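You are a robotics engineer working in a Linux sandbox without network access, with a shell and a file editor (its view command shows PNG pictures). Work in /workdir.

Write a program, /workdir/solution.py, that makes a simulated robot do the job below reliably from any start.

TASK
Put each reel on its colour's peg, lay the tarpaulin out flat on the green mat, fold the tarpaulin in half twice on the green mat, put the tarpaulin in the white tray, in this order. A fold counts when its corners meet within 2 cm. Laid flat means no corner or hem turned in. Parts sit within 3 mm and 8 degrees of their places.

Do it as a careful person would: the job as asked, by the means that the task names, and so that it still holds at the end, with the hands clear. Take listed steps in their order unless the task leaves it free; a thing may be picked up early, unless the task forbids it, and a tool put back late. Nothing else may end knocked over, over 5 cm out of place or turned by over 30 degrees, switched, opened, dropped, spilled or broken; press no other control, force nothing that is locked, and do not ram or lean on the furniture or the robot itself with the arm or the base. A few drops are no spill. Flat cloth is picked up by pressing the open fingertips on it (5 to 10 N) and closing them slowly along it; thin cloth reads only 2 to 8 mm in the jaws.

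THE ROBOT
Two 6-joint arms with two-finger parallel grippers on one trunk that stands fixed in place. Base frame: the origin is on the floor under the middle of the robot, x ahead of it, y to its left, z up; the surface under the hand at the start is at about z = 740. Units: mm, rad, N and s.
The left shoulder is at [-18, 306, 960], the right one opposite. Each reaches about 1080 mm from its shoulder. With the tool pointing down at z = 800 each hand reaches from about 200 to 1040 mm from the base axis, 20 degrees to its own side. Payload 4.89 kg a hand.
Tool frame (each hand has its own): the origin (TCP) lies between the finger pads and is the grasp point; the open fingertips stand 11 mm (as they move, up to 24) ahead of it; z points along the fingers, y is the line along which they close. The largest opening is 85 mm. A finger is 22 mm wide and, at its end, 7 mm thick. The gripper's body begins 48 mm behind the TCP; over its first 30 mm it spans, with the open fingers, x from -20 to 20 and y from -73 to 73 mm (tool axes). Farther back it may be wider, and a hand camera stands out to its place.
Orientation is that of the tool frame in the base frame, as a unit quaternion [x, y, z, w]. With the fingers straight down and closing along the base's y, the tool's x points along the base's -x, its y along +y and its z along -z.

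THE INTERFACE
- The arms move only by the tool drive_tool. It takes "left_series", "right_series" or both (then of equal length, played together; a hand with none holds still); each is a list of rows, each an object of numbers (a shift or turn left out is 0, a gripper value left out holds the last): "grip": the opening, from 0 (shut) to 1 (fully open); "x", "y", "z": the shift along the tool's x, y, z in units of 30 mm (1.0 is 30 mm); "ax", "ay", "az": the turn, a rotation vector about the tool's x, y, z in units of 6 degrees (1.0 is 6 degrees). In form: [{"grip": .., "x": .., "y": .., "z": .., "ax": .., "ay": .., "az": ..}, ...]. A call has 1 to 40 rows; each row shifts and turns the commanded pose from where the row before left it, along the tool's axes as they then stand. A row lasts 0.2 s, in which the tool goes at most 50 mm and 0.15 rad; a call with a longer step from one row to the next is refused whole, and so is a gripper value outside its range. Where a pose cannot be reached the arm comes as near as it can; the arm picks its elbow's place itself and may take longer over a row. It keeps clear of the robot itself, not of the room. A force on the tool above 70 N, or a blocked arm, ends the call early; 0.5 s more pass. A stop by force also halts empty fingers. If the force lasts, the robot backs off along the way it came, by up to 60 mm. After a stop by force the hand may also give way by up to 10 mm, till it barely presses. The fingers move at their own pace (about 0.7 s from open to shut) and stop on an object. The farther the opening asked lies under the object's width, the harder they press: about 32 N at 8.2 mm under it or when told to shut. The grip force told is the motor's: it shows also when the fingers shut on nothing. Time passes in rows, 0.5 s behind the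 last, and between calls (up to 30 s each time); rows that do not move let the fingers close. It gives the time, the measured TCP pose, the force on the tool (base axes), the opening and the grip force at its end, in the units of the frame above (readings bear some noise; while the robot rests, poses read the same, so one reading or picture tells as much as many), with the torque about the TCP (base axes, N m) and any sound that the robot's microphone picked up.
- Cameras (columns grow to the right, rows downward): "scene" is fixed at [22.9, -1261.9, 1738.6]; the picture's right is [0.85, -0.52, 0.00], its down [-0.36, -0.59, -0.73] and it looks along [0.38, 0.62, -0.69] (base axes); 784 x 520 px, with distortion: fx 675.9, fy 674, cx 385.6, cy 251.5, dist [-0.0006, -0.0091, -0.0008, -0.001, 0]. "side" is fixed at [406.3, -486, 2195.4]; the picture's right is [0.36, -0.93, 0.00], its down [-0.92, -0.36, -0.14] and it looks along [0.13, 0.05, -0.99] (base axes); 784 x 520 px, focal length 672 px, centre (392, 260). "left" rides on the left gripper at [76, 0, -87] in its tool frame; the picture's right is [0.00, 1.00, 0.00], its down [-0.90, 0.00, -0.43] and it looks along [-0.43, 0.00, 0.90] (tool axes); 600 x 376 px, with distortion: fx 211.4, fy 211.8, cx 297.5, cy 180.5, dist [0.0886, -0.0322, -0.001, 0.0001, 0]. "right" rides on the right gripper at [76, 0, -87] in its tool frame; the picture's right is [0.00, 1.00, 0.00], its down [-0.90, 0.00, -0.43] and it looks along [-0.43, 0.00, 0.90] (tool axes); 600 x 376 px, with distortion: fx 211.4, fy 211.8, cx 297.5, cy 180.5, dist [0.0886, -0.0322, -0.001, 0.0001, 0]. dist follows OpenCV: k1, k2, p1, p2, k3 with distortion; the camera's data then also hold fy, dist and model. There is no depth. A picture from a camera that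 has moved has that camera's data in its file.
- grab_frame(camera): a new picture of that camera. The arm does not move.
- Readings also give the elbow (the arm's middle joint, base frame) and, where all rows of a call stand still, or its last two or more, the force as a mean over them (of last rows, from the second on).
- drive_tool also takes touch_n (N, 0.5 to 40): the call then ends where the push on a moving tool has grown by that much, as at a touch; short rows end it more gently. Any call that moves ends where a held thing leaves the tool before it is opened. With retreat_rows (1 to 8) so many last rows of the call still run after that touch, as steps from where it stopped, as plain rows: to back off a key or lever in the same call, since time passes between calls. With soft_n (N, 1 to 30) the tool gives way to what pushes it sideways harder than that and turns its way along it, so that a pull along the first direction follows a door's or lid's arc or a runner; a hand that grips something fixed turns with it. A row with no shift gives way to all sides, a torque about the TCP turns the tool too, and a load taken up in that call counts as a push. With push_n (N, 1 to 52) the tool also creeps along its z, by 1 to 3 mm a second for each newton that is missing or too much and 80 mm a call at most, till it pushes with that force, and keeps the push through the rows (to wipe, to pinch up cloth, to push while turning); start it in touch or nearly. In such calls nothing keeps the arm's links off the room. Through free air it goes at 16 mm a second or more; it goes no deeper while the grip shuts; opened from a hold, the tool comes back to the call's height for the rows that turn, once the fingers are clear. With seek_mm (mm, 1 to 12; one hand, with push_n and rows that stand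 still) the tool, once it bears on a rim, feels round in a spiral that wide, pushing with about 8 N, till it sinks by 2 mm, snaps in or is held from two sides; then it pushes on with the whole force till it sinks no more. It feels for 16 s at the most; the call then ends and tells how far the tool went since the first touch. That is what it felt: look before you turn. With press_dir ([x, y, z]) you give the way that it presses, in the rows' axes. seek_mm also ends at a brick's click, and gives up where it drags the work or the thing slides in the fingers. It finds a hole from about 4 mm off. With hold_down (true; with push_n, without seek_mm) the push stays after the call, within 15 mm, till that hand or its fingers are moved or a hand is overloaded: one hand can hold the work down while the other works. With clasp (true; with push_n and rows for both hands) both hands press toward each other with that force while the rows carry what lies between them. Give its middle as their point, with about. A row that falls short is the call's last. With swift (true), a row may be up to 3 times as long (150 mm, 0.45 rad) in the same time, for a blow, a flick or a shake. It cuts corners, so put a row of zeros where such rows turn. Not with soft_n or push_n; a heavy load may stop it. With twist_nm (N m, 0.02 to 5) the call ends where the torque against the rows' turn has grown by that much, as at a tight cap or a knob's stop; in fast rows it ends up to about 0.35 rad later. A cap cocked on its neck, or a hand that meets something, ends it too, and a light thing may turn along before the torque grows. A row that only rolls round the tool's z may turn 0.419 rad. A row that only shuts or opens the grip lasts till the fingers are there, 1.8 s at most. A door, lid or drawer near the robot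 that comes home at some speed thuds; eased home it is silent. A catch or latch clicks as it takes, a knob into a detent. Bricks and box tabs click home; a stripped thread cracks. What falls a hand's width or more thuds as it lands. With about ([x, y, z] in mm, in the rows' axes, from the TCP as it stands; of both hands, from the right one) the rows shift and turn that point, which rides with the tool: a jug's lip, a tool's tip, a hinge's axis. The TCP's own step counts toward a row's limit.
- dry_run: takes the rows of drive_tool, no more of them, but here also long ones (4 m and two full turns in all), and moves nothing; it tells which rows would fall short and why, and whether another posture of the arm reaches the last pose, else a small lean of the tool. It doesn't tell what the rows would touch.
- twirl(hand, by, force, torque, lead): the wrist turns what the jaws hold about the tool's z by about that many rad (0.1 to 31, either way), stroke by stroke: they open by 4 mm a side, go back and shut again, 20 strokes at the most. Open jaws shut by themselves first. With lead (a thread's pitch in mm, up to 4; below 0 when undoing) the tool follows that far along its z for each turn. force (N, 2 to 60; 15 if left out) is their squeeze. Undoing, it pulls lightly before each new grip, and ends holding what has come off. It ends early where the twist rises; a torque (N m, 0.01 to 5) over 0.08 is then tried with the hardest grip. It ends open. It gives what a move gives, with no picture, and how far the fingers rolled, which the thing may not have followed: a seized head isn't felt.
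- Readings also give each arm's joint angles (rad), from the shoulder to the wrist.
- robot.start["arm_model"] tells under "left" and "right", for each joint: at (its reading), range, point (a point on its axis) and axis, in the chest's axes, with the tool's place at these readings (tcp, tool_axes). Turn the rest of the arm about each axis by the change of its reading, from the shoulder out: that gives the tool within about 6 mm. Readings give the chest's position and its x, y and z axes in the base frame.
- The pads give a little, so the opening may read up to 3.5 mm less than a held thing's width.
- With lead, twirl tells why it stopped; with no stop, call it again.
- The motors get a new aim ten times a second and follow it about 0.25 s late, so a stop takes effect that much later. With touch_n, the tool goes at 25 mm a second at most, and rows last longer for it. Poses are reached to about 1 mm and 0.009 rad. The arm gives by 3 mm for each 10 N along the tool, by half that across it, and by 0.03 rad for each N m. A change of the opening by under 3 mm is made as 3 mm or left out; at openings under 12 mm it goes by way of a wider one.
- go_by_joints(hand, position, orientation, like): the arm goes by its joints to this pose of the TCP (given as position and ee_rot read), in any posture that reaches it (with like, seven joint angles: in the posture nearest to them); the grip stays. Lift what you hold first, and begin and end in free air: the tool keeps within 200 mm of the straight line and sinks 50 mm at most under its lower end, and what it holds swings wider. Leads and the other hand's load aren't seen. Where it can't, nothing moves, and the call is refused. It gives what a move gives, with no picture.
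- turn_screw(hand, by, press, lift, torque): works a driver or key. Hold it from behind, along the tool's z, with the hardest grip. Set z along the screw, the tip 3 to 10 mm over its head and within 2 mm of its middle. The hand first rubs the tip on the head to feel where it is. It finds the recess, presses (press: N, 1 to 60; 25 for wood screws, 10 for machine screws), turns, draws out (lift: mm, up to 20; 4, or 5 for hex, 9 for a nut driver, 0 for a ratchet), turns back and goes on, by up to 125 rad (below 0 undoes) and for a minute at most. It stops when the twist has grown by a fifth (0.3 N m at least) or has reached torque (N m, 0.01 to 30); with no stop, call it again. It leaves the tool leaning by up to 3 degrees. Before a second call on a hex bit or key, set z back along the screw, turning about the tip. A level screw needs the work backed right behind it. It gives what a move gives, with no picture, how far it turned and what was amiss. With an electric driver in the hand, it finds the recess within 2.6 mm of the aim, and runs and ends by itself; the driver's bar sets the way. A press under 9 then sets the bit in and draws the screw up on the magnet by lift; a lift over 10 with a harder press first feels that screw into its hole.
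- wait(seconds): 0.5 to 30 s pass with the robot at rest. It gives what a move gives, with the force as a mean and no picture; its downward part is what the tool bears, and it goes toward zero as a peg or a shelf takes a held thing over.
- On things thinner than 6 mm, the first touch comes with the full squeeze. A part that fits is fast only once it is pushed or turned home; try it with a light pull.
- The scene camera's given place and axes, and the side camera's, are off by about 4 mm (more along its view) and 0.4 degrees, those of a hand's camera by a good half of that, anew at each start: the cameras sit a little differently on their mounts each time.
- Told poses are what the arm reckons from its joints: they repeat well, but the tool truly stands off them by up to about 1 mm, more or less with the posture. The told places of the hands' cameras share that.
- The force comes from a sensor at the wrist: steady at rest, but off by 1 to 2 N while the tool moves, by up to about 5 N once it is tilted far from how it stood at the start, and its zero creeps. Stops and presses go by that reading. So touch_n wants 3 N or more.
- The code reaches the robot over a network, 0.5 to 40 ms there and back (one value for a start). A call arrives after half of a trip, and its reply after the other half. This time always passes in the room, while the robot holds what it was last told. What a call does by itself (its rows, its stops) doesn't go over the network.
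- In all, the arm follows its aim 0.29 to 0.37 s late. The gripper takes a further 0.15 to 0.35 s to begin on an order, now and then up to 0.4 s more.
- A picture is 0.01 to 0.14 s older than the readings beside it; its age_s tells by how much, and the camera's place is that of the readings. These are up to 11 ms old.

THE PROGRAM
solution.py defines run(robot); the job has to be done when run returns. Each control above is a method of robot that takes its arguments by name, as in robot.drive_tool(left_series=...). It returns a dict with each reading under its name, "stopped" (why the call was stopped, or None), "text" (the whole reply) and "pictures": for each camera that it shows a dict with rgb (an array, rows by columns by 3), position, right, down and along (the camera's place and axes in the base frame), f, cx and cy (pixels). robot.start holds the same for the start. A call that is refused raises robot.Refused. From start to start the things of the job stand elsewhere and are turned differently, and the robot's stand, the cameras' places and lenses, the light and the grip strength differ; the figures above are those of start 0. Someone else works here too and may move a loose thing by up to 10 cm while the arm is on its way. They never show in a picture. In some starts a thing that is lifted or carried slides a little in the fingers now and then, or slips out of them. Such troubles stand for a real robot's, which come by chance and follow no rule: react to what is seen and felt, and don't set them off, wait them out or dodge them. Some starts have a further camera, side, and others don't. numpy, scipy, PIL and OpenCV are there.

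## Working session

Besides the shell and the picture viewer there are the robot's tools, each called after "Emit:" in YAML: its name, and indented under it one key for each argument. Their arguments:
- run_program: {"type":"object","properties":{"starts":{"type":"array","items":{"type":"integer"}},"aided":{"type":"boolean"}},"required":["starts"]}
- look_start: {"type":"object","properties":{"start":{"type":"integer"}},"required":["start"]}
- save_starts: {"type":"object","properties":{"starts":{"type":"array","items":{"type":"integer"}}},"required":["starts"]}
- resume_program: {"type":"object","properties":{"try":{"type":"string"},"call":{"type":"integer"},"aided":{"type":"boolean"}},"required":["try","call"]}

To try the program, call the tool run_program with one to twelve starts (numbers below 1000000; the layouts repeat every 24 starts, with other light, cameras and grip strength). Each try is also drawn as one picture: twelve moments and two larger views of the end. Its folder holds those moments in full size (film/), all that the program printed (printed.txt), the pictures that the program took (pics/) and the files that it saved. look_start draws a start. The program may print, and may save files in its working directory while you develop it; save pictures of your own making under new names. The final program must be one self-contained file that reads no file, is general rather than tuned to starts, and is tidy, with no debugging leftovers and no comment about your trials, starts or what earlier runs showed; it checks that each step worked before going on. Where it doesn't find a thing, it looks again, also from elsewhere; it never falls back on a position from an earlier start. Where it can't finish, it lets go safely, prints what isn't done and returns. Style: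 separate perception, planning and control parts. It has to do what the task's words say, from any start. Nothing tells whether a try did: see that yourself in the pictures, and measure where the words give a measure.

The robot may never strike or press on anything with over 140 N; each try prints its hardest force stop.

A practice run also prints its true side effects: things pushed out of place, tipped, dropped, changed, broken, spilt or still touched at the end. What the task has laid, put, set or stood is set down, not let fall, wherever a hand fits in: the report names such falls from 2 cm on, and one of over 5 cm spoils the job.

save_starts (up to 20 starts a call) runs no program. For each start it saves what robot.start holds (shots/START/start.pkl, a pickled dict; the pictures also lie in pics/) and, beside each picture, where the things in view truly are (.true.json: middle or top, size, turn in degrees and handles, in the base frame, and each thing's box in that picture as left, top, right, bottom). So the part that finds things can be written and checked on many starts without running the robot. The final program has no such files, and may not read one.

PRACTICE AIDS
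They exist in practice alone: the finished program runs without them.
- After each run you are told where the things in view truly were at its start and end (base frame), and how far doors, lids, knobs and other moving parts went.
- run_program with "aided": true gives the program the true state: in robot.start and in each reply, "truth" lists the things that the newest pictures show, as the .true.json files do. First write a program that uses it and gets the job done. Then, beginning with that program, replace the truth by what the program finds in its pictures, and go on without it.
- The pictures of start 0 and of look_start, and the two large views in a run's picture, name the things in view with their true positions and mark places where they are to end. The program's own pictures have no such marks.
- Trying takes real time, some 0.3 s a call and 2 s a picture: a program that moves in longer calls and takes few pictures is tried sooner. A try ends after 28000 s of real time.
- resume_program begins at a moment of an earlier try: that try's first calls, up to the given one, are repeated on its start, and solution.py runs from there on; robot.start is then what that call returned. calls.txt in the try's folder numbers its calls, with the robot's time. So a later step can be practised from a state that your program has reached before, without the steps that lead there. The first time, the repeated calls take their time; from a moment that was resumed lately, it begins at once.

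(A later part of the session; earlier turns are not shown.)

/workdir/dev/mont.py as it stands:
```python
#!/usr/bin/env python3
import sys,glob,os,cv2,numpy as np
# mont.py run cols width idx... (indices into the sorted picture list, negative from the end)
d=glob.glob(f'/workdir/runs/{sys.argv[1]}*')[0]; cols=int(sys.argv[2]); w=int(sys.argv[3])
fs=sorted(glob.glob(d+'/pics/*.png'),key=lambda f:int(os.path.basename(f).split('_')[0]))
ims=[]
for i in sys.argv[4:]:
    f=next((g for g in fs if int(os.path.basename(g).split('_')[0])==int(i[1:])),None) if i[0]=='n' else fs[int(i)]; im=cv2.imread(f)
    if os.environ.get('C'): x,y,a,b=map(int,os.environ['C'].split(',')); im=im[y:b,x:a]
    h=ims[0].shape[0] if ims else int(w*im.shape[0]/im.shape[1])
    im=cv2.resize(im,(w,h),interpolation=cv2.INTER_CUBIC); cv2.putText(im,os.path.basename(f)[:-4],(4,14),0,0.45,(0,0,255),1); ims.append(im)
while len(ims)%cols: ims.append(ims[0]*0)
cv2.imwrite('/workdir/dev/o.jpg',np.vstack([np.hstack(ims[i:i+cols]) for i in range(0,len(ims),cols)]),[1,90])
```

Emit:
run_program:
  starts: [2400,2401,2402,2403,2404,2405,2406,2407,2408,2409,2410,2411]

```text
start 2400: the program ran to its end; ended at 277 s after 156 calls; force stops 0; side effects: none; picture: runs/059_start2400/film.png
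truly, at the start (base frame, mm): red strap reel middle [610.0, -623.0, 755.0], turned -151.0 degrees; yellow strap reel middle [541.0, -532.0, 755.0], turned -167.0 degrees; green strap reel middle [606.0, -323.0, 755.0], turned -153.0 degrees; black strap reel middle [485.0, -445.0, 755.0], turned 73.0 degrees; tarpaulin middle [882.0, -227.0, 741.0], its own corners [[1109.0, -261.0, 745.0], [856.0, -9.0, 743.0], [664.0, -189.0, 745.0], [917.0, -445.0, 741.0]], 100% lying open; green mat top [636.0, -438.0, 742.0], turned -135.0 degrees; white tray top [430.0, -706.0, 745.0], turned -135.0 degrees; white tray middle [403.0, -679.0, 758.0], turned -135.0 degrees; spare servo middle [232.0, -733.0, 750.0], turned -127.0 degrees
truly, at the end (base frame, mm): red strap reel middle [367.0, -540.0, 758.0], turned -151.0 degrees; yellow strap reel middle [333.0, -574.0, 758.0], turned -168.0 degrees; green strap reel middle [299.0, -609.0, 758.0], turned -150.0 degrees; black strap reel middle [264.0, -644.0, 758.0], turned 73.0 degrees; tarpaulin middle [434.0, -714.0, 749.0], its own corners [[533.0, -768.0, 746.0], [515.0, -768.0, 746.0], [529.0, -763.0, 753.0], [531.0, -761.0, 748.0]], 28% lying open; green mat top [636.0, -438.0, 742.0], turned -135.0 degrees; white tray top [431.0, -707.0, 745.0], turned -135.0 degrees; white tray middle [404.0, -680.0, 758.0], turned -135.0 degrees; bearing packet middle [308.0, -810.0, 749.0], turned -141.0 degrees; spare servo middle [232.0, -733.0, 750.0], turned -127.0 degrees; spares box left side middle [231.0, -849.0, 741.0], turned to -0.0 degrees (shut 90.0, open 0.0); spares box left front ear middle [168.0, -786.0, 741.0], turned to -0.0 degrees (shut 90.0, open 0.0); spares box left back ear middle [293.0, -912.0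, 741.0], turned to 0.0 degrees (shut 90.0, open 0.0); spares box left lid wing middle [350.0, -982.0, 741.0], turned to 0.0 degrees (shut 90.0, open 0.0)
truly, parts that move: spares box left front ear turns from 90 (shut) to 0 (open) degrees: -0 at the start, -0 to -0 on the way, -0 at the end; spares box left side turns from 90 (shut) to 0 (open) degrees: -0 at the start, -0 to -0 on the way, -0 at the end; spares box left back ear turns from 90 (shut) to 0 (open) degrees: 0 at the start, 0 to 0 on the way, 0 at the end; spares box inner wall turns from 90 (shut) to 0 (open) degrees: -0 at the start, -0 to -0 on the way, -0 at the end; spares box wall top turns from 90 (shut) to 0 (open) degrees: -0 at the start, -0 to -0 on the way, -0 at the end; spares box front wall turns from 90 (shut) to 0 (open) degrees: -0 at the start, -0 to -0 on the way, -0 at the end; spares box left lid wing turns from 90 (shut) to 0 (open) degrees: 0 at the start, 0 to 0 on the way, 0 at the end; spares box back wall turns from 90 (shut) to 0 (open) degrees: -0 at the start, -0 to -0 on the way, -0 at the end
Done.

start 2401: the program ran to its end; ended at 313 s after 164 calls; force stops 0; side effects: none; picture: runs/059_start2401/film.png
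truly, at the start (base frame, mm): red strap reel middle [747.0, 151.0, 755.0], turned 56.0 degrees; yellow strap reel middle [865.0, 43.0, 755.0], turned 118.0 degrees; green strap reel middle [790.0, 273.0, 755.0], turned -120.0 degrees; black strap reel middle [780.0, 68.0, 755.0], turned -90.0 degrees; tarpaulin middle [735.0, 522.0, 741.0], its own corners [[909.0, 648.0, 710.0], [563.0, 647.0, 757.0], [560.0, 387.0, 742.0], [919.0, 401.0, 743.0]], 98% lying open; green mat top [760.0, 190.0, 742.0], turned -90.0 degrees; white tray top [803.0, -145.0, 745.0], turned -90.0 degrees; white tray middle [765.0, -145.0, 758.0], turned -90.0 degrees; spare servo middle [683.0, -304.0, 750.0], turned -82.0 degrees; bearing packet middle [790.0, -305.0, 749.0], turned -96.0 degrees; spares box left front ear middle [675.0, -387.0, 741.0], turned to -0.0 degrees (shut 90.0, open 0.0); spares box left side middle [764.0, -387.0, 741.0], turned to -0.0 degrees (shut 90.0, open 0.0); spares box left back ear middle [852.0, -387.0, 741.0], turned to 0.0 degrees (shut 90.0, open 0.0)
truly, at the end (base frame, mm): red strap reel middle [641.0, -71.0, 758.0], turned 48.0 degrees; yellow strap reel middle [640.0, -121.0, 758.0], turned 117.0 degrees; green strap reel middle [641.0, -169.0, 758.0], turned -120.0 degrees; black strap reel middle [641.0, -218.0, 758.0], turned -90.0 degrees; tarpaulin middle [798.0, -142.0, 752.0], its own corners [[743.0, -54.0, 748.0], [742.0, -60.0, 748.0], [742.0, -56.0, 746.0], [757.0, -60.0, 746.0]], 25% lying open; green mat top [760.0, 190.0, 742.0], turned -90.0 degrees; white tray top [803.0, -145.0, 745.0], turned -90.0 degrees; spare servo middle [683.0, -304.0, 750.0], turned -82.0 degrees; spares box left front ear middle [675.0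, -387.0, 741.0], turned to -0.0 degrees (shut 90.0, open 0.0); spares box inner wall middle [616.0, -500.0, 741.0], turned to -0.0 degrees (shut 90.0, open 0.0); spares box wall top middle [645.0, -500.0, 741.0], turned to -0.0 degrees (shut 90.0, open 0.0); spares box front wall middle [675.0, -500.0, 741.0], turned to -0.0 degrees (shut 90.0, open 0.0); spares box left side middle [764.0, -387.0, 741.0], turned to -0.0 degrees (shut 90.0, open 0.0); bearing packet middle [790.0, -305.0, 749.0], turned -96.0 degrees
truly, parts that move: spares box left front ear turns from 90 (shut) to 0 (open) degrees: -0 at the start, -0 to -0 on the way, -0 at the end; spares box left side turns from 90 (shut) to 0 (open) degrees: -0 at the start, -0 to -0 on the way, -0 at the end; spares box left back ear turns from 90 (shut) to 0 (open) degrees: 0 at the start, 0 to 0 on the way, 0 at the end; spares box inner wall turns from 90 (shut) to 0 (open) degrees: -0 at the start, -0 to -0 on the way, -0 at the end; spares box wall top turns from 90 (shut) to 0 (open) degrees: -0 at the start, -0 to -0 on the way, -0 at the end; spares box front wall turns from 90 (shut) to 0 (open) degrees: -0 at the start, -0 to -0 on the way, -0 at the end; spares box left lid wing turns from 90 (shut) to 0 (open) degrees: 0 at the start, 0 to 0 on the way, 0 at the end; spares box back wall turns from 90 (shut) to 0 (open) degrees: -0 at the start, -0 to -0 on the way, -0 at the end
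Done.

start 2402: the program ran to its end; ended at 315 s after 169 calls; force stops 0; side effects: none; picture: runs/059_start2402/film.png
truly, at the start (base frame, mm): red strap reel middle [742.0, 225.0, 755.0], turned -7.0 degrees; yellow strap reel middle [786.0, 170.0, 755.0], turned -126.0 degrees; green strap reel middle [670.0, 137.0, 755.0], turned -120.0 degrees; black strap reel middle [819.0, 83.0, 755.0], turned 10.0 degrees; tarpaulin middle [671.0, 569.0, 741.0], its own corners [[862.0, 699.0, 742.0], [511.0, 699.0, 743.0], [483.0, 449.0, 741.0], [843.0, 431.0, 743.0]], 100% lying open; green mat top [710.0, 240.0, 742.0], turned -90.0 degrees; white tray top [753.0, -95.0, 745.0], turned -90.0 degrees; white tray middle [715.0, -95.0, 758.0], turned -90.0 degrees; spare servo middle [632.0, -255.0, 750.0], turned -82.0 degrees; bearing packet middle [740.0, -255.0, 749.0], turned -96.0 degrees; spares box left front ear middle [625.0, -337.0, 741.0], turned to -0.0 degrees (shut 90.0, open 0.0)
truly, at the end (base frame, mm): red strap reel middle [589.0, -21.0, 758.0], turned -8.0 degrees; yellow strap reel middle [590.0, -71.0, 758.0], turned -110.0 degrees; green strap reel middle [589.0, -120.0, 758.0], turned -120.0 degrees; black strap reel middle [590.0, -169.0, 758.0], turned 10.0 degrees; tarpaulin middle [754.0, -91.0, 752.0], its own corners [[696.0, -3.0, 749.0], [695.0, -10.0, 748.0], [694.0, -6.0, 746.0], [707.0, -10.0, 746.0]], 25% lying open; green mat top [710.0, 240.0, 742.0], turned -90.0 degrees; white tray top [753.0, -95.0, 745.0], turned -90.0 degrees; spare servo middle [632.0, -255.0, 750.0], turned -82.0 degrees; spares box left front ear middle [625.0, -337.0, 741.0], turned to -0.0 degrees (shut 90.0, open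 0.0); spares box inner wall middle [566.0, -450.0, 741.0], turned to -0.0 degrees (shut 90.0, open 0.0); spares box wall top middle [595.0, -450.0, 741.0], turned to -0.0 degrees (shut 90.0, open 0.0); spares box front wall middle [625.0, -450.0, 741.0], turned to -0.0 degrees (shut 90.0, open 0.0); spares box left side middle [714.0, -337.0, 741.0], turned to -0.0 degrees (shut 90.0, open 0.0); bearing packet middle [740.0, -255.0, 749.0], turned -96.0 degrees; white tray middle [715.0, -95.0, 758.0], turned -90.0 degrees
truly, parts that move: spares box left front ear turns from 90 (shut) to 0 (open) degrees: -0 at the start, -0 to -0 on the way, -0 at the end; spares box left side turns from 90 (shut) to 0 (open) degrees: -0 at the start, -0 to -0 on the way, -0 at the end; spares box inner wall turns from 90 (shut) to 0 (open) degrees: -0 at the start, -0 to -0 on the way, -0 at the end; spares box wall top turns from 90 (shut) to 0 (open) degrees: -0 at the start, -0 to -0 on the way, -0 at the end; spares box front wall turns from 90 (shut) to 0 (open) degrees: -0 at the start, -0 to -0 on the way, -0 at the end; spares box left back ear turns from 90 (shut) to 0 (open) degrees: 0 at the start, 0 to 0 on the way, 0 at the end; spares box left lid wing turns from 90 (shut) to 0 (open) degrees: 0 at the start, 0 to 0 on the way, 0 at the end; spares box back wall turns from 90 (shut) to 0 (open) degrees: -0 at the start, -0 to -0 on the way, -0 at the end
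Done.

start 2403: the program ran to its end; ended at 328 s after 169 calls; force stops 0; side effects: none; picture: runs/059_start2403/film.png
truly, at the start (base frame, mm): red strap reel middle [677.0, 112.0, 755.0], turned 63.0 degrees; yellow strap reel middle [624.0, 169.0, 755.0], turned -133.0 degrees; green strap reel middle [589.0, 241.0, 755.0], turned 76.0 degrees; black strap reel middle [775.0, 117.0, 755.0], turned 178.0 degrees; tarpaulin middle [675.0, 570.0, 742.0], its own corners [[857.0, 699.0, 756.0], [510.0, 697.0, 743.0], [494.0, 439.0, 742.0], [854.0, 441.0, 744.0]], 100% lying open; green mat top [710.0, 240.0, 742.0], turned -90.0 degrees; white tray top [753.0, -95.0, 745.0], turned -90.0 degrees; white tray middle [715.0, -95.0, 758.0], turned -90.0 degrees; spare servo middle [632.0, -255.0, 750.0], turned -82.0 degrees; bearing packet middle [740.0, -255.0, 749.0], turned -96.0 degrees; spares box left front ear middle [625.0, -337.0, 741.0], turned to -0.0 degrees (shut 90.0, open 0.0)
truly, at the end (base frame, mm): red strap reel middle [590.0, -22.0, 758.0], turned 62.0 degrees; yellow strap reel middle [589.0, -71.0, 758.0], turned -133.0 degrees; green strap reel middle [590.0, -120.0, 758.0], turned 76.0 degrees; black strap reel middle [590.0, -169.0, 758.0], turned 178.0 degrees; tarpaulin middle [758.0, -94.0, 752.0], its own corners [[708.0, -2.0, 752.0], [709.0, -8.0, 750.0], [696.0, -10.0, 750.0], [684.0, -15.0, 746.0]], 26% lying open; green mat top [710.0, 240.0, 742.0], turned -90.0 degrees; white tray top [753.0, -95.0, 745.0], turned -90.0 degrees; spare servo middle [632.0, -255.0, 750.0], turned -82.0 degrees; spares box left front ear middle [625.0, -337.0, 741.0], turned to -0.0 degrees (shut 90.0, open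 0.0); spares box inner wall middle [566.0, -450.0, 741.0], turned to -0.0 degrees (shut 90.0, open 0.0); spares box wall top middle [595.0, -450.0, 741.0], turned to -0.0 degrees (shut 90.0, open 0.0); spares box front wall middle [625.0, -450.0, 741.0], turned to -0.0 degrees (shut 90.0, open 0.0); spares box left side middle [714.0, -337.0, 741.0], turned to -0.0 degrees (shut 90.0, open 0.0); bearing packet middle [740.0, -255.0, 749.0], turned -96.0 degrees; white tray middle [715.0, -95.0, 758.0], turned -90.0 degrees
truly, parts that move: spares box left front ear turns from 90 (shut) to 0 (open) degrees: -0 at the start, -0 to -0 on the way, -0 at the end; spares box left side turns from 90 (shut) to 0 (open) degrees: -0 at the start, -0 to -0 on the way, -0 at the end; spares box inner wall turns from 90 (shut) to 0 (open) degrees: -0 at the start, -0 to -0 on the way, -0 at the end; spares box wall top turns from 90 (shut) to 0 (open) degrees: -0 at the start, -0 to -0 on the way, -0 at the end; spares box front wall turns from 90 (shut) to 0 (open) degrees: -0 at the start, -0 to -0 on the way, -0 at the end; spares box left back ear turns from 90 (shut) to 0 (open) degrees: 0 at the start, 0 to 0 on the way, 0 at the end; spares box left lid wing turns from 90 (shut) to 0 (open) degrees: 0 at the start, 0 to 0 on the way, 0 at the end; spares box back wall turns from 90 (shut) to 0 (open) degrees: -0 at the start, -0 to -0 on the way, -0 at the end
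Done.

start 2404: the program ran to its end; ended at 349 s after 192 calls; force stops 0; side effects: none; picture: runs/059_start2404/film.png
truly, at the start (base frame, mm): red strap reel middle [800.0, 205.0, 755.0], turned 14.0 degrees; yellow strap reel middle [726.0, 212.0, 755.0], turned -153.0 degrees; green strap reel middle [841.0, 105.0, 755.0], turned 78.0 degrees; black strap reel middle [631.0, 281.0, 755.0], turned 128.0 degrees; tarpaulin middle [714.0, 602.0, 741.0], its own corners [[901.0, 741.0, 738.0], [541.0, 741.0, 739.0], [532.0, 471.0, 744.0], [893.0, 472.0, 743.0]], 100% lying open; green mat top [710.0, 290.0, 742.0], turned -90.0 degrees; white tray top [753.0, -45.0, 745.0], turned -90.0 degrees; white tray middle [715.0, -45.0, 758.0], turned -90.0 degrees; spare servo middle [632.0, -205.0, 750.0], turned -82.0 degrees; bearing packet middle [740.0, -205.0, 749.0], turned -96.0 degrees; spares box left front ear middle [625.0, -287.0, 741.0], turned to -0.0 degrees (shut 90.0, open 0.0); spares box left side middle [714.0, -287.0, 741.0], turned to -0.0 degrees (shut 90.0, open 0.0)
truly, at the end (base frame, mm): red strap reel middle [591.0, 28.0, 758.0], turned 14.0 degrees; yellow strap reel middle [590.0, -20.0, 758.0], turned 165.0 degrees; green strap reel middle [590.0, -70.0, 758.0], turned 78.0 degrees; black strap reel middle [590.0, -119.0, 758.0], turned 129.0 degrees; tarpaulin middle [755.0, -47.0, 753.0], its own corners [[696.0, 39.0, 750.0], [698.0, 31.0, 750.0], [688.0, 35.0, 747.0], [701.0, 32.0, 746.0]], 24% lying open; green mat top [710.0, 290.0, 742.0], turned -90.0 degrees; white tray top [753.0, -45.0, 745.0], turned -90.0 degrees; spare servo middle [632.0, -205.0, 750.0], turned -82.0 degrees; spares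 box left front ear middle [625.0, -287.0, 741.0], turned to -0.0 degrees (shut 90.0, open 0.0); spares box inner wall middle [566.0, -400.0, 741.0], turned to -0.0 degrees (shut 90.0, open 0.0); spares box wall top middle [595.0, -400.0, 741.0], turned to -0.0 degrees (shut 90.0, open 0.0); spares box front wall middle [625.0, -400.0, 741.0], turned to -0.0 degrees (shut 90.0, open 0.0); spares box left side middle [714.0, -287.0, 741.0], turned to -0.0 degrees (shut 90.0, open 0.0); bearing packet middle [740.0, -205.0, 749.0], turned -96.0 degrees; spares box middle [714.0, -400.0, 741.0], turned -90.0 degrees
truly, parts that move: spares box left front ear turns from 90 (shut) to 0 (open) degrees: -0 at the start, -0 to -0 on the way, -0 at the end; spares box left side turns from 90 (shut) to 0 (open) degrees: -0 at the start, -0 to -0 on the way, -0 at the end; spares box inner wall turns from 90 (shut) to 0 (open) degrees: -0 at the start, -0 to -0 on the way, -0 at the end; spares box wall top turns from 90 (shut) to 0 (open) degrees: -0 at the start, -0 to -0 on the way, -0 at the end; spares box front wall turns from 90 (shut) to 0 (open) degrees: -0 at the start, -0 to -0 on the way, -0 at the end; spares box left back ear turns from 90 (shut) to 0 (open) degrees: 0 at the start, 0 to 0 on the way, 0 at the end; spares box left lid wing turns from 90 (shut) to 0 (open) degrees: 0 at the start, 0 to 0 on the way, 0 at the end; spares box back wall turns from 90 (shut) to 0 (open) degrees: -0 at the start, -0 to -0 on the way, -0 at the end
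The yellow reel: it did not go down over the peg.
Done.

start 2405: the program ran to its end; ended at 304 s after 166 calls; force stops 0; side effects: none; picture: runs/059_start2405/film.png
truly, at the start (base frame, mm): red strap reel middle [605.0, 229.0, 755.0], turned 138.0 degrees; yellow strap reel middle [571.0, 157.0, 755.0], turned -148.0 degrees; green strap reel middle [695.0, 210.0, 755.0], turned -138.0 degrees; black strap reel middle [743.0, 138.0, 755.0], turned 52.0 degrees; tarpaulin middle [664.0, 613.0, 741.0], its own corners [[843.0, 749.0, 758.0], [490.0, 748.0, 739.0], [485.0, 478.0, 744.0], [846.0, 488.0, 742.0]], 100% lying open; green mat top [660.0, 290.0, 742.0], turned -90.0 degrees; white tray top [703.0, -45.0, 745.0], turned -90.0 degrees; white tray middle [665.0, -45.0, 758.0], turned -90.0 degrees; spare servo middle [582.0, -205.0, 750.0], turned -82.0 degrees; bearing packet middle [690.0, -205.0, 749.0], turned -96.0 degrees; spares box left front ear middle [575.0, -287.0, 741.0], turned to -0.0 degrees (shut 90.0, open 0.0); spares box left side middle [664.0, -287.0, 741.0], turned to -0.0 degrees (shut 90.0, open 0.0)
truly, at the end (base frame, mm): red strap reel middle [540.0, 29.0, 758.0], turned 138.0 degrees; yellow strap reel middle [540.0, -20.0, 758.0], turned -149.0 degrees; green strap reel middle [541.0, -70.0, 758.0], turned -137.0 degrees; black strap reel middle [541.0, -118.0, 758.0], turned 51.0 degrees; tarpaulin middle [701.0, -41.0, 752.0], its own corners [[644.0, 47.0, 749.0], [643.0, 41.0, 748.0], [642.0, 44.0, 746.0], [655.0, 39.0, 746.0]], 26% lying open; green mat top [660.0, 290.0, 742.0], turned -90.0 degrees; white tray top [703.0, -45.0, 745.0], turned -90.0 degrees; spares box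 left front ear middle [575.0, -287.0, 741.0], turned to -0.0 degrees (shut 90.0, open 0.0); spare servo middle [582.0, -205.0, 750.0], turned -82.0 degrees; spares box inner wall middle [516.0, -400.0, 741.0], turned to -0.0 degrees (shut 90.0, open 0.0); spares box wall top middle [545.0, -400.0, 741.0], turned to -0.0 degrees (shut 90.0, open 0.0); spares box front wall middle [575.0, -400.0, 741.0], turned to -0.0 degrees (shut 90.0, open 0.0); spares box left side middle [664.0, -287.0, 741.0], turned to -0.0 degrees (shut 90.0, open 0.0); bearing packet middle [690.0, -205.0, 749.0], turned -96.0 degrees; spares box middle [664.0, -400.0, 741.0], turned -90.0 degrees; spares box right front ear middle [575.0, -513.0, 741.0], turned to -0.0 degrees (shut 90.0, open 0.0)
truly, parts that move: spares box left front ear turns from 90 (shut) to 0 (open) degrees: -0 at the start, -0 to -0 on the way, -0 at the end; spares box left side turns from 90 (shut) to 0 (open) degrees: -0 at the start, -0 to -0 on the way, -0 at the end; spares box inner wall turns from 90 (shut) to 0 (open) degrees: -0 at the start, -0 to -0 on the way, -0 at the end; spares box wall top turns from 90 (shut) to 0 (open) degrees: -0 at the start, -0 to -0 on the way, -0 at the end; spares box front wall turns from 90 (shut) to 0 (open) degrees: -0 at the start, -0 to -0 on the way, -0 at the end; spares box left back ear turns from 90 (shut) to 0 (open) degrees: 0 at the start, 0 to 0 on the way, 0 at the end; spares box left lid wing turns from 90 (shut) to 0 (open) degrees: 0 at the start, 0 to 0 on the way, 0 at the end; spares box right front ear turns from 90 (shut) to 0 (open) degrees: -0 at the start, -0 to -0 on the way, -0 at the end
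Done.

start 2406: the program ran to its end; ended at 315 s after 167 calls; force stops 0; side effects: none; picture: runs/059_start2406/film.png
truly, at the start (base frame, mm): red strap reel middle [785.0, 91.0, 755.0], turned -55.0 degrees; yellow strap reel middle [732.0, 235.0, 755.0], turned -132.0 degrees; green strap reel middle [707.0, 154.0, 755.0], turned -127.0 degrees; black strap reel middle [874.0, 143.0, 755.0], turned -52.0 degrees; tarpaulin middle [765.0, 554.0, 741.0], its own corners [[952.0, 693.0, 736.0], [592.0, 693.0, 737.0], [583.0, 423.0, 744.0], [944.0, 424.0, 743.0]], 100% lying open; green mat top [760.0, 240.0, 742.0], turned -90.0 degrees; white tray top [803.0, -95.0, 745.0], turned -90.0 degrees; white tray middle [765.0, -95.0, 758.0], turned -90.0 degrees; spare servo middle [682.0, -255.0, 750.0], turned -82.0 degrees; bearing packet middle [790.0, -255.0, 749.0], turned -96.0 degrees; spares box left front ear middle [675.0, -337.0, 741.0], turned to -0.0 degrees (shut 90.0, open 0.0)
truly, at the end (base frame, mm): red strap reel middle [639.0, -23.0, 758.0], turned -55.0 degrees; yellow strap reel middle [640.0, -73.0, 758.0], turned -133.0 degrees; green strap reel middle [640.0, -122.0, 758.0], turned -127.0 degrees; black strap reel middle [640.0, -170.0, 758.0], turned -51.0 degrees; tarpaulin middle [802.0, -90.0, 752.0], its own corners [[746.0, -5.0, 748.0], [746.0, -13.0, 748.0], [742.0, -5.0, 746.0], [754.0, -9.0, 746.0]], 25% lying open; green mat top [760.0, 240.0, 742.0], turned -90.0 degrees; white tray top [803.0, -96.0, 745.0], turned -90.0 degrees; spare servo middle [682.0, -255.0, 750.0], turned -82.0 degrees; spares box left front ear middle [675.0, -337.0, 741.0], turned to -0.0 degrees (shut 90.0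, open 0.0); spares box inner wall middle [616.0, -450.0, 741.0], turned to -0.0 degrees (shut 90.0, open 0.0); spares box wall top middle [645.0, -450.0, 741.0], turned to -0.0 degrees (shut 90.0, open 0.0); spares box front wall middle [675.0, -450.0, 741.0], turned to -0.0 degrees (shut 90.0, open 0.0); spares box left side middle [764.0, -337.0, 741.0], turned to -0.0 degrees (shut 90.0, open 0.0)
truly, parts that move: spares box left front ear turns from 90 (shut) to 0 (open) degrees: -0 at the start, -0 to -0 on the way, -0 at the end; spares box left side turns from 90 (shut) to 0 (open) degrees: -0 at the start, -0 to -0 on the way, -0 at the end; spares box inner wall turns from 90 (shut) to 0 (open) degrees: -0 at the start, -0 to -0 on the way, -0 at the end; spares box wall top turns from 90 (shut) to 0 (open) degrees: -0 at the start, -0 to -0 on the way, -0 at the end; spares box front wall turns from 90 (shut) to 0 (open) degrees: -0 at the start, -0 to -0 on the way, -0 at the end; spares box left back ear turns from 90 (shut) to 0 (open) degrees: 0 at the start, 0 to 0 on the way, 0 at the end; spares box left lid wing turns from 90 (shut) to 0 (open) degrees: 0 at the start, 0 to 0 on the way, 0 at the end; spares box back wall turns from 90 (shut) to 0 (open) degrees: -0 at the start, -0 to -0 on the way, -0 at the end
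Done.

start 2407: the program ran to its end; ended at 360 s after 191 calls; force stops 0; side effects: none; picture: runs/059_start2407/film.png
truly, at the start (base frame, mm): red strap reel middle [814.0, 46.0, 755.0], turned 126.0 degrees; yellow strap reel middle [698.0, 188.0, 755.0], turned 93.0 degrees; green strap reel middle [709.0, 120.0, 755.0], turned 126.0 degrees; black strap reel middle [641.0, 100.0, 755.0], turned -12.0 degrees; tarpaulin middle [796.0, 516.0, 741.0], its own corners [[959.0, 640.0, 723.0], [620.0, 648.0, 740.0], [621.0, 378.0, 744.0], [980.0, 396.0, 741.0]], 100% lying open; green mat top [760.0, 190.0, 742.0], turned -90.0 degrees; white tray top [803.0, -145.0, 745.0], turned -90.0 degrees; white tray middle [765.0, -145.0, 758.0], turned -90.0 degrees; spare servo middle [682.0, -305.0, 750.0], turned -82.0 degrees; bearing packet middle [790.0, -305.0, 749.0], turned -96.0 degrees
truly, at the end (base frame, mm): red strap reel middle [640.0, -72.0, 758.0], turned 124.0 degrees; yellow strap reel middle [639.0, -121.0, 758.0], turned 93.0 degrees; green strap reel middle [639.0, -169.0, 758.0], turned 126.0 degrees; black strap reel middle [639.0, -219.0, 758.0], turned -15.0 degrees; tarpaulin middle [804.0, -141.0, 752.0], its own corners [[750.0, -55.0, 748.0], [749.0, -63.0, 748.0], [745.0, -56.0, 746.0], [759.0, -60.0, 746.0]], 25% lying open; green mat top [760.0, 190.0, 742.0], turned -90.0 degrees; white tray top [803.0, -145.0, 745.0], turned -90.0 degrees; spare servo middle [682.0, -305.0, 750.0], turned -82.0 degrees; spares box left front ear middle [675.0, -387.0, 741.0], turned to -0.0 degrees (shut 90.0, open 0.0); spares box inner wall middle [616.0, -500.0, 741.0], turned to -0.0 degrees (shut 90.0,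 open 0.0); spares box wall top middle [645.0, -500.0, 741.0], turned to -0.0 degrees (shut 90.0, open 0.0); spares box front wall middle [675.0, -500.0, 741.0], turned to -0.0 degrees (shut 90.0, open 0.0); spares box left side middle [764.0, -387.0, 741.0], turned to -0.0 degrees (shut 90.0, open 0.0); bearing packet middle [790.0, -305.0, 749.0], turned -96.0 degrees
truly, parts that move: spares box left front ear turns from 90 (shut) to 0 (open) degrees: -0 at the start, -0 to -0 on the way, -0 at the end; spares box left side turns from 90 (shut) to 0 (open) degrees: -0 at the start, -0 to -0 on the way, -0 at the end; spares box inner wall turns from 90 (shut) to 0 (open) degrees: -0 at the start, -0 to -0 on the way, -0 at the end; spares box wall top turns from 90 (shut) to 0 (open) degrees: -0 at the start, -0 to -0 on the way, -0 at the end; spares box front wall turns from 90 (shut) to 0 (open) degrees: -0 at the start, -0 to -0 on the way, -0 at the end; spares box left back ear turns from 90 (shut) to 0 (open) degrees: 0 at the start, 0 to 0 on the way, 0 at the end; spares box left lid wing turns from 90 (shut) to 0 (open) degrees: 0 at the start, 0 to 0 on the way, 0 at the end; spares box right front ear turns from 90 (shut) to 0 (open) degrees: -0 at the start, -0 to -0 on the way, -0 at the end
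The black reel: stopped in row 4 (left hand): the held thing left the tool; the commanded pose is now the measured one.
Done.

start 2408: the program ran to its end; ended at 318 s after 165 calls; force stops 0; side effects: none; picture: runs/059_start2408/film.png
truly, at the start (base frame, mm): red strap reel middle [565.0, 49.0, 755.0], turned -35.0 degrees; yellow strap reel middle [624.0, 29.0, 755.0], turned 26.0 degrees; green strap reel middle [508.0, 63.0, 755.0], turned -41.0 degrees; black strap reel middle [523.0, 128.0, 755.0], turned -4.0 degrees; tarpaulin middle [512.0, 473.0, 741.0], its own corners [[688.0, 595.0, 727.0], [359.0, 597.0, 713.0], [326.0, 350.0, 738.0], [687.0, 341.0, 744.0]], 98% lying open; green mat top [560.0, 140.0, 742.0], turned -90.0 degrees; white tray top [603.0, -195.0, 745.0], turned -90.0 degrees; white tray middle [565.0, -195.0, 758.0], turned -90.0 degrees; bearing packet middle [590.0, -355.0, 749.0], turned -96.0 degrees; spare servo middle [482.0, -355.0, 750.0], turned -82.0 degrees
truly, at the end (base frame, mm): red strap reel middle [439.0, -122.0, 758.0], turned -35.0 degrees; yellow strap reel middle [439.0, -171.0, 758.0], turned -18.0 degrees; green strap reel middle [440.0, -220.0, 758.0], turned -86.0 degrees; black strap reel middle [439.0, -269.0, 758.0], turned -4.0 degrees; tarpaulin middle [603.0, -191.0, 754.0], its own corners [[549.0, -103.0, 748.0], [548.0, -112.0, 748.0], [547.0, -104.0, 746.0], [556.0, -108.0, 746.0]], 25% lying open; green mat top [560.0, 140.0, 742.0], turned -90.0 degrees; white tray top [603.0, -195.0, 745.0], turned -90.0 degrees; spares box left front ear middle [475.0, -437.0, 741.0], turned to -0.0 degrees (shut 90.0, open 0.0); spare servo middle [482.0, -355.0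, 750.0], turned -82.0 degrees; spares box front wall middle [475.0, -550.0, 741.0], turned to -0.0 degrees (shut 90.0, open 0.0); spares box wall top middle [445.0, -550.0, 741.0], turned to -0.0 degrees (shut 90.0, open 0.0); spares box inner wall middle [416.0, -550.0, 741.0], turned to -0.0 degrees (shut 90.0, open 0.0); spares box left side middle [564.0, -437.0, 741.0], turned to -0.0 degrees (shut 90.0, open 0.0); spares box middle [564.0, -550.0, 741.0], turned -90.0 degrees; bearing packet middle [590.0, -355.0, 749.0], turned -96.0 degrees; spares box left back ear middle [652.0, -437.0, 741.0], turned to 0.0 degrees (shut 90.0, open 0.0)
truly, parts that move: spares box left front ear turns from 90 (shut) to 0 (open) degrees: -0 at the start, -0 to -0 on the way, -0 at the end; spares box left side turns from 90 (shut) to 0 (open) degrees: -0 at the start, -0 to -0 on the way, -0 at the end; spares box inner wall turns from 90 (shut) to 0 (open) degrees: -0 at the start, -0 to -0 on the way, -0 at the end; spares box wall top turns from 90 (shut) to 0 (open) degrees: -0 at the start, -0 to -0 on the way, -0 at the end; spares box front wall turns from 90 (shut) to 0 (open) degrees: -0 at the start, -0 to -0 on the way, -0 at the end; spares box left back ear turns from 90 (shut) to 0 (open) degrees: 0 at the start, 0 to 0 on the way, 0 at the end; spares box left lid wing turns from 90 (shut) to 0 (open) degrees: 0 at the start, 0 to 0 on the way, 0 at the end; spares box right front ear turns from 90 (shut) to 0 (open) degrees: -0 at the start, -0 to -0 on the way, -0 at the end
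Done.

start 2409: the program ran to its end; ended at 356 s after 188 calls; force stops 0; side effects: none; picture: runs/059_start2409/film.png
truly, at the start (base frame, mm): red strap reel middle [661.0, 23.0, 755.0], turned -153.0 degrees; yellow strap reel middle [770.0, 134.0, 755.0], turned 167.0 degrees; green strap reel middle [615.0, 103.0, 755.0], turned 127.0 degrees; black strap reel middle [768.0, -3.0, 755.0], turned 47.0 degrees; tarpaulin middle [662.0, 459.0, 741.0], its own corners [[853.0, 591.0, 736.0], [494.0, 596.0, 734.0], [476.0, 336.0, 740.0], [836.0, 325.0, 743.0]], 100% lying open; green mat top [710.0, 140.0, 742.0], turned -90.0 degrees; white tray top [753.0, -195.0, 745.0], turned -90.0 degrees; white tray middle [715.0, -195.0, 758.0], turned -90.0 degrees; spare servo middle [632.0, -355.0, 750.0], turned -82.0 degrees; bearing packet middle [740.0, -355.0, 749.0], turned -96.0 degrees
truly, at the end (base frame, mm): red strap reel middle [590.0, -122.0, 758.0], turned -153.0 degrees; yellow strap reel middle [590.0, -171.0, 758.0], turned 166.0 degrees; green strap reel middle [590.0, -220.0, 758.0], turned 127.0 degrees; black strap reel middle [590.0, -269.0, 758.0], turned 47.0 degrees; tarpaulin middle [752.0, -191.0, 754.0], its own corners [[694.0, -105.0, 761.0], [694.0, -113.0, 760.0], [693.0, -104.0, 759.0], [701.0, -110.0, 757.0]], 25% lying open; green mat top [710.0, 140.0, 742.0], turned -90.0 degrees; white tray top [753.0, -195.0, 745.0], turned -90.0 degrees; spare servo middle [632.0, -355.0, 750.0], turned -82.0 degrees; spares box left front ear middle [625.0, -437.0, 741.0], turned to -0.0 degrees (shut 90.0, open 0.0); spares box inner wall middle [566.0, -550.0, 741.0], turned to -0.0 degrees (shut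 90.0, open 0.0); spares box wall top middle [595.0, -550.0, 741.0], turned to -0.0 degrees (shut 90.0, open 0.0); spares box front wall middle [625.0, -550.0, 741.0], turned to -0.0 degrees (shut 90.0, open 0.0); spares box left side middle [714.0, -437.0, 741.0], turned to -0.0 degrees (shut 90.0, open 0.0); bearing packet middle [740.0, -355.0, 749.0], turned -96.0 degrees; white tray middle [715.0, -195.0, 758.0], turned -90.0 degrees; spares box middle [714.0, -550.0, 741.0], turned -90.0 degrees
truly, parts that move: spares box left front ear turns from 90 (shut) to 0 (open) degrees: -0 at the start, -0 to -0 on the way, -0 at the end; spares box left side turns from 90 (shut) to 0 (open) degrees: -0 at the start, -0 to -0 on the way, -0 at the end; spares box inner wall turns from 90 (shut) to 0 (open) degrees: -0 at the start, -0 to -0 on the way, -0 at the end; spares box wall top turns from 90 (shut) to 0 (open) degrees: -0 at the start, -0 to -0 on the way, -0 at the end; spares box front wall turns from 90 (shut) to 0 (open) degrees: -0 at the start, -0 to -0 on the way, -0 at the end; spares box left back ear turns from 90 (shut) to 0 (open) degrees: 0 at the start, 0 to 0 on the way, 0 at the end; spares box left lid wing turns from 90 (shut) to 0 (open) degrees: 0 at the start, 0 to 0 on the way, 0 at the end; spares box right front ear turns from 90 (shut) to 0 (open) degrees: -0 at the start, -0 to -0 on the way, -0 at the end
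Done.

start 2410: the program ran to its end; ended at 328 s after 168 calls; force stops 0; side effects: none; picture: runs/059_start2410/film.png
truly, at the start (base frame, mm): red strap reel middle [689.0, 93.0, 755.0], turned 13.0 degrees; yellow strap reel middle [779.0, 223.0, 755.0], turned -94.0 degrees; green strap reel middle [794.0, 128.0, 755.0], turned 144.0 degrees; black strap reel middle [714.0, 148.0, 755.0], turned -67.0 degrees; tarpaulin middle [719.0, 521.0, 741.0], its own corners [[893.0, 642.0, 715.0], [558.0, 648.0, 764.0], [538.0, 392.0, 745.0], [899.0, 396.0, 743.0]], 98% lying open; green mat top [710.0, 190.0, 742.0], turned -90.0 degrees; white tray top [753.0, -145.0, 745.0], turned -90.0 degrees; white tray middle [715.0, -145.0, 758.0], turned -90.0 degrees; spare servo middle [632.0, -305.0, 750.0], turned -82.0 degrees; bearing packet middle [740.0, -305.0, 749.0], turned -96.0 degrees; spares box left front ear middle [625.0, -387.0, 741.0], turned to -0.0 degrees (shut 90.0, open 0.0); spares box left side middle [714.0, -387.0, 741.0], turned to -0.0 degrees (shut 90.0, open 0.0); spares box left back ear middle [802.0, -387.0, 741.0], turned to 0.0 degrees (shut 90.0, open 0.0)
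truly, at the end (base frame, mm): red strap reel middle [590.0, -72.0, 758.0], turned 13.0 degrees; yellow strap reel middle [590.0, -121.0, 758.0], turned -94.0 degrees; green strap reel middle [590.0, -171.0, 758.0], turned 144.0 degrees; black strap reel middle [589.0, -219.0, 758.0], turned -67.0 degrees; tarpaulin middle [752.0, -139.0, 753.0], its own corners [[697.0, -54.0, 748.0], [696.0, -61.0, 748.0], [693.0, -53.0, 746.0], [705.0, -57.0, 746.0]], 25% lying open; green mat top [710.0, 190.0, 742.0], turned -90.0 degrees; white tray top [753.0, -145.0, 745.0], turned -90.0 degrees; spare servo middle [632.0, -305.0, 750.0], turned -82.0 degrees; spares box left front ear middle [625.0, -387.0, 741.0], turned to -0.0 degrees (shut 90.0, open 0.0); spares box inner wall middle [566.0, -500.0, 741.0], turned to -0.0 degrees (shut 90.0, open 0.0); spares box wall top middle [595.0, -500.0, 741.0], turned to -0.0 degrees (shut 90.0, open 0.0); spares box front wall middle [625.0, -500.0, 741.0], turned to -0.0 degrees (shut 90.0, open 0.0); spares box left side middle [714.0, -387.0, 741.0], turned to -0.0 degrees (shut 90.0, open 0.0); bearing packet middle [740.0, -305.0, 749.0], turned -96.0 degrees; spares box middle [714.0, -500.0, 741.0], turned -90.0 degrees; spares box right front ear middle [625.0, -613.0, 741.0], turned to -0.0 degrees (shut 90.0, open 0.0)
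truly, parts that move: spares box left front ear turns from 90 (shut) to 0 (open) degrees: -0 at the start, -0 to -0 on the way, -0 at the end; spares box left side turns from 90 (shut) to 0 (open) degrees: -0 at the start, -0 to -0 on the way, -0 at the end; spares box left back ear turns from 90 (shut) to 0 (open) degrees: 0 at the start, 0 to 0 on the way, 0 at the end; spares box inner wall turns from 90 (shut) to 0 (open) degrees: -0 at the start, -0 to -0 on the way, -0 at the end; spares box wall top turns from 90 (shut) to 0 (open) degrees: -0 at the start, -0 to -0 on the way, -0 at the end; spares box front wall turns from 90 (shut) to 0 (open) degrees: -0 at the start, -0 to -0 on the way, -0 at the end; spares box left lid wing turns from 90 (shut) to 0 (open) degrees: 0 at the start, 0 to 0 on the way, 0 at the end; spares box right front ear turns from 90 (shut) to 0 (open) degrees: -0 at the start, -0 to -0 on the way, -0 at the end
Done.

start 2411: the program ran to its end; ended at 338 s after 176 calls; force stops 0; side effects: none; picture: runs/059_start2411/film.png
truly, at the start (base frame, mm): red strap reel middle [861.0, 227.0, 755.0], turned 114.0 degrees; yellow strap reel middle [831.0, 55.0, 755.0], turned -160.0 degrees; green strap reel middle [770.0, 235.0, 755.0], turned -39.0 degrees; black strap reel middle [821.0, 147.0, 755.0], turned 113.0 degrees; tarpaulin middle [860.0, 553.0, 741.0], its own corners [[1050.0, 689.0, 740.0], [690.0, 696.0, 736.0], [675.0, 426.0, 744.0], [1036.0, 419.0, 741.0]], 100% lying open; green mat top [810.0, 240.0, 742.0], turned -90.0 degrees; white tray top [853.0, -95.0, 745.0], turned -90.0 degrees; spare servo middle [732.0, -255.0, 750.0], turned -82.0 degrees; white tray middle [815.0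, -95.0, 758.0], turned -90.0 degrees
truly, at the end (base frame, mm): red strap reel middle [690.0, -22.0, 758.0], turned 113.0 degrees; yellow strap reel middle [690.0, -71.0, 758.0], turned -161.0 degrees; green strap reel middle [691.0, -119.0, 758.0], turned -40.0 degrees; black strap reel middle [690.0, -168.0, 758.0], turned 113.0 degrees; tarpaulin middle [856.0, -91.0, 752.0], its own corners [[799.0, -4.0, 767.0], [800.0, -11.0, 765.0], [798.0, -5.0, 764.0], [802.0, -12.0, 761.0]], 25% lying open; green mat top [810.0, 240.0, 742.0], turned -90.0 degrees; white tray top [853.0, -95.0, 745.0], turned -90.0 degrees; spare servo middle [732.0, -255.0, 750.0], turned -82.0 degrees; spares box inner wall middle [666.0, -450.0, 741.0], turned to -0.0 degrees (shut 90.0, open 0.0); spares box left front ear middle [725.0, -337.0, 741.0], turned to -0.0 degrees (shut 90.0, open 0.0); spares box wall top middle [695.0, -450.0, 741.0], turned to -0.0 degrees (shut 90.0, open 0.0); spares box front wall middle [725.0, -450.0, 741.0], turned to -0.0 degrees (shut 90.0, open 0.0)
truly, parts that move: spares box left front ear turns from 90 (shut) to 0 (open) degrees: -0 at the start, -0 to -0 on the way, -0 at the end; spares box left side turns from 90 (shut) to 0 (open) degrees: -0 at the start, -0 to -0 on the way, -0 at the end; spares box inner wall turns from 90 (shut) to 0 (open) degrees: -0 at the start, -0 to -0 on the way, -0 at the end; spares box wall top turns from 90 (shut) to 0 (open) degrees: -0 at the start, -0 to -0 on the way, -0 at the end; spares box front wall turns from 90 (shut) to 0 (open) degrees: -0 at the start, -0 to -0 on the way, -0 at the end; spares box left back ear turns from 90 (shut) to 0 (open) degrees: 0 at the start, 0 to 0 on the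 way, 0 at the end; spares box left lid wing turns from 90 (shut) to 0 (open) degrees: 0 at the start, 0 to 0 on the way, 0 at the end; spares box back wall turns from 90 (shut) to 0 (open) degrees: -0 at the start, -0 to -0 on the way, -0 at the end
Done.
```

```bash
cd /workdir; ls runs/059_start2403 runs/059_start2403/pics | tr '\n' ' '; echo; tail -62 runs/059_start2403/calls.txt | cut -c1-150
```

```text
runs/059_start2403: calls.txt film film.png pics printed.txt solution.py  runs/059_start2403/pics: 000_left.json 000_left.png 000_right.json 000_right.png 000_scene.json 000_scene.png 000_side.json 000_side.png 004_left.json 004_left.png 007_right.json 007_right.png 009_right.json 009_right.png 012_right.json 012_right.png 014_right.json 014_right.png 018_left.json 018_left.png 021_left.json 021_left.png 023_left.json 023_left.png 026_left.json 026_left.png 029_left.json 029_left.png 036_left.json 036_left.png 044_left.json 044_left.png 047_left.json 047_left.png 054_left.json 054_left.png 062_left.json 062_left.png 065_left.json 065_left.png 072_left.json 072_left.png 080_left.json 080_left.png 082_left.json 082_left.png 089_left.json 089_left.png 096_left.json 096_left.png 099_left.json 099_left.png 108_left.json 108_left.png 121_left.json 121_left.png 122_right.json 122_right.png 130_left.json 130_left.png 140_left.json 140_left.png 142_left.json 142_left.png 151_left.json 151_left.png 161_right.json 161_right.png 164_right.json 164_right.png 170_left.json 170_left.png 172_left.json 172_left.png 180_left.json 180_left.png 188_left.json 188_left.png 201_left.json 201_left.png 
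108 196.9 s drive_tool
109 198.4 s drive_tool
110 206.5 s drive_tool
111 207.8 s drive_tool
112 210.9 s drive_tool
113 210.9 s grab_frame
114 212.9 s drive_tool
115 212.9 s grab_frame
116 214.8 s drive_tool
117 216.2 s drive_tool
118 217.7 s drive_tool
119 219.2 s drive_tool
120 221.4 s drive_tool
121 222.7 s drive_tool
122 225.2 s drive_tool
123 225.3 s grab_frame
124 225.4 s dry_run
125 229.1 s drive_tool
126 231.8 s drive_tool
127 233.7 s drive_tool
128 236.8 s drive_tool
129 239.5 s drive_tool
130 242.8 s drive_tool
131 242.8 s grab_frame
132 246.1 s drive_tool
133 249.4 s drive_tool
134 249.5 s grab_frame
135 250.8 s drive_tool
136 252.7 s drive_tool
137 256.4 s drive_tool
138 259.5 s drive_tool
139 259.5 s grab_frame
140 262.0 s drive_tool
141 262.1 s grab_frame
142 265.3 s drive_tool
143 266.6 s drive_tool
144 268.1 s drive_tool
145 275.6 s drive_tool
146 276.9 s drive_tool
147 280.0 s drive_tool
148 280.0 s grab_frame
149 282.1 s drive_tool
150 283.4 s drive_tool
151 284.9 s drive_tool
152 287.3 s drive_tool
153 288.6 s drive_tool
154 290.6 s drive_tool
155 290.6 s grab_frame
156 290.8 s dry_run
157 294.7 s drive_tool
158 297.4 s drive_tool
159 299.3 s drive_tool
160 302.4 s drive_tool
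161 309.4 s drive_tool
162 312.7 s drive_tool
163 314.4 s drive_tool
164 316.7 s drive_tool
165 319.8 s drive_tool
166 323.6 s drive_tool
167 323.6 s grab_frame
168 326.8 s drive_tool
169 327.7 s drive_tool
```

View /workdir/runs/059_start2403/film.png

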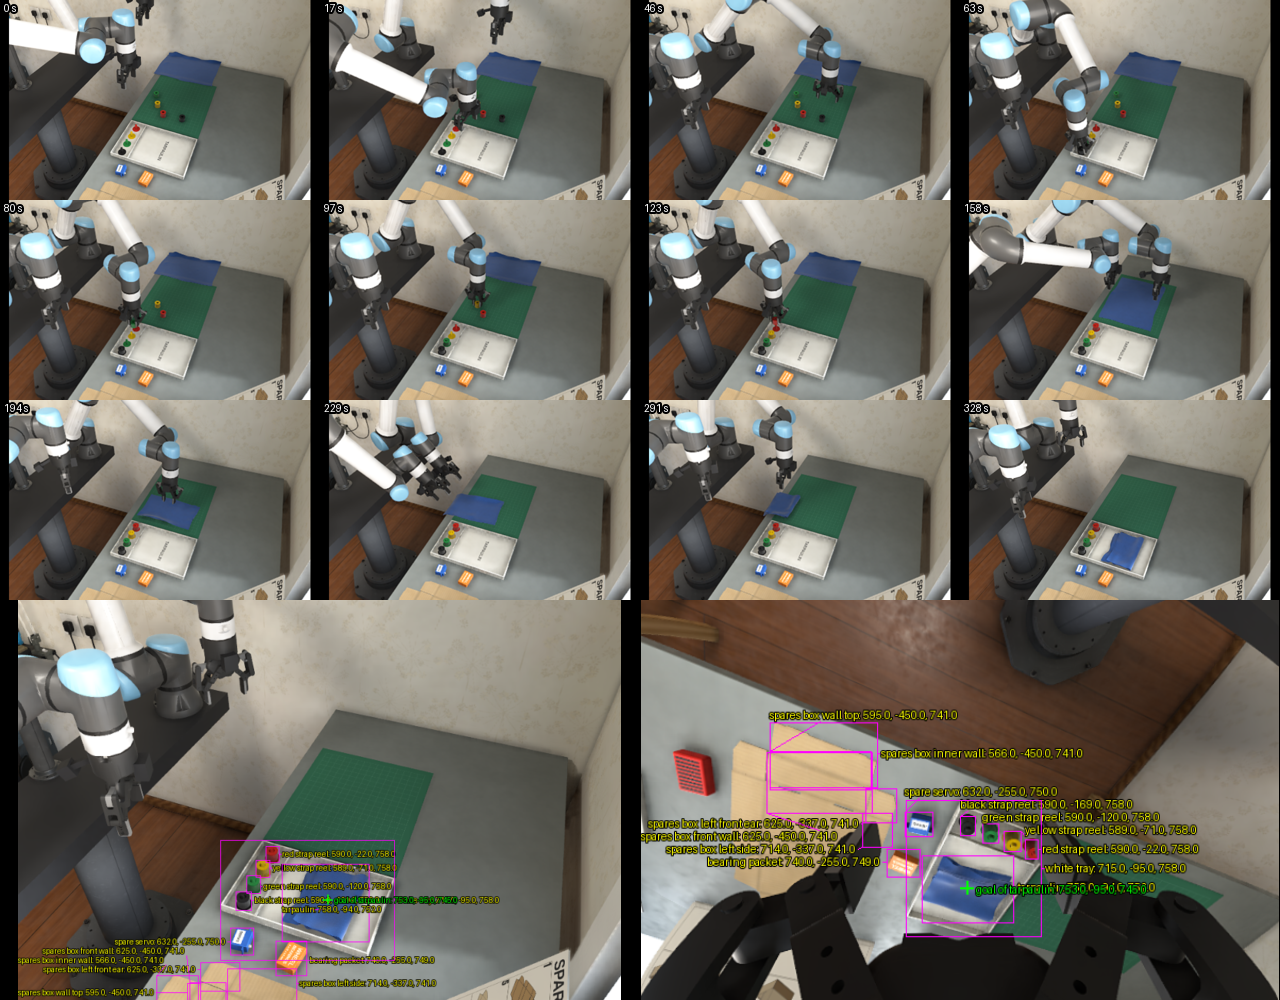

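```bash
cd /workdir; C=130,0,470,230 python3 dev/mont.py 059_start2403 3 440 n130 n151 n161 n164 n170 n180 n188 n201 n140
```

```text
(no output)
```

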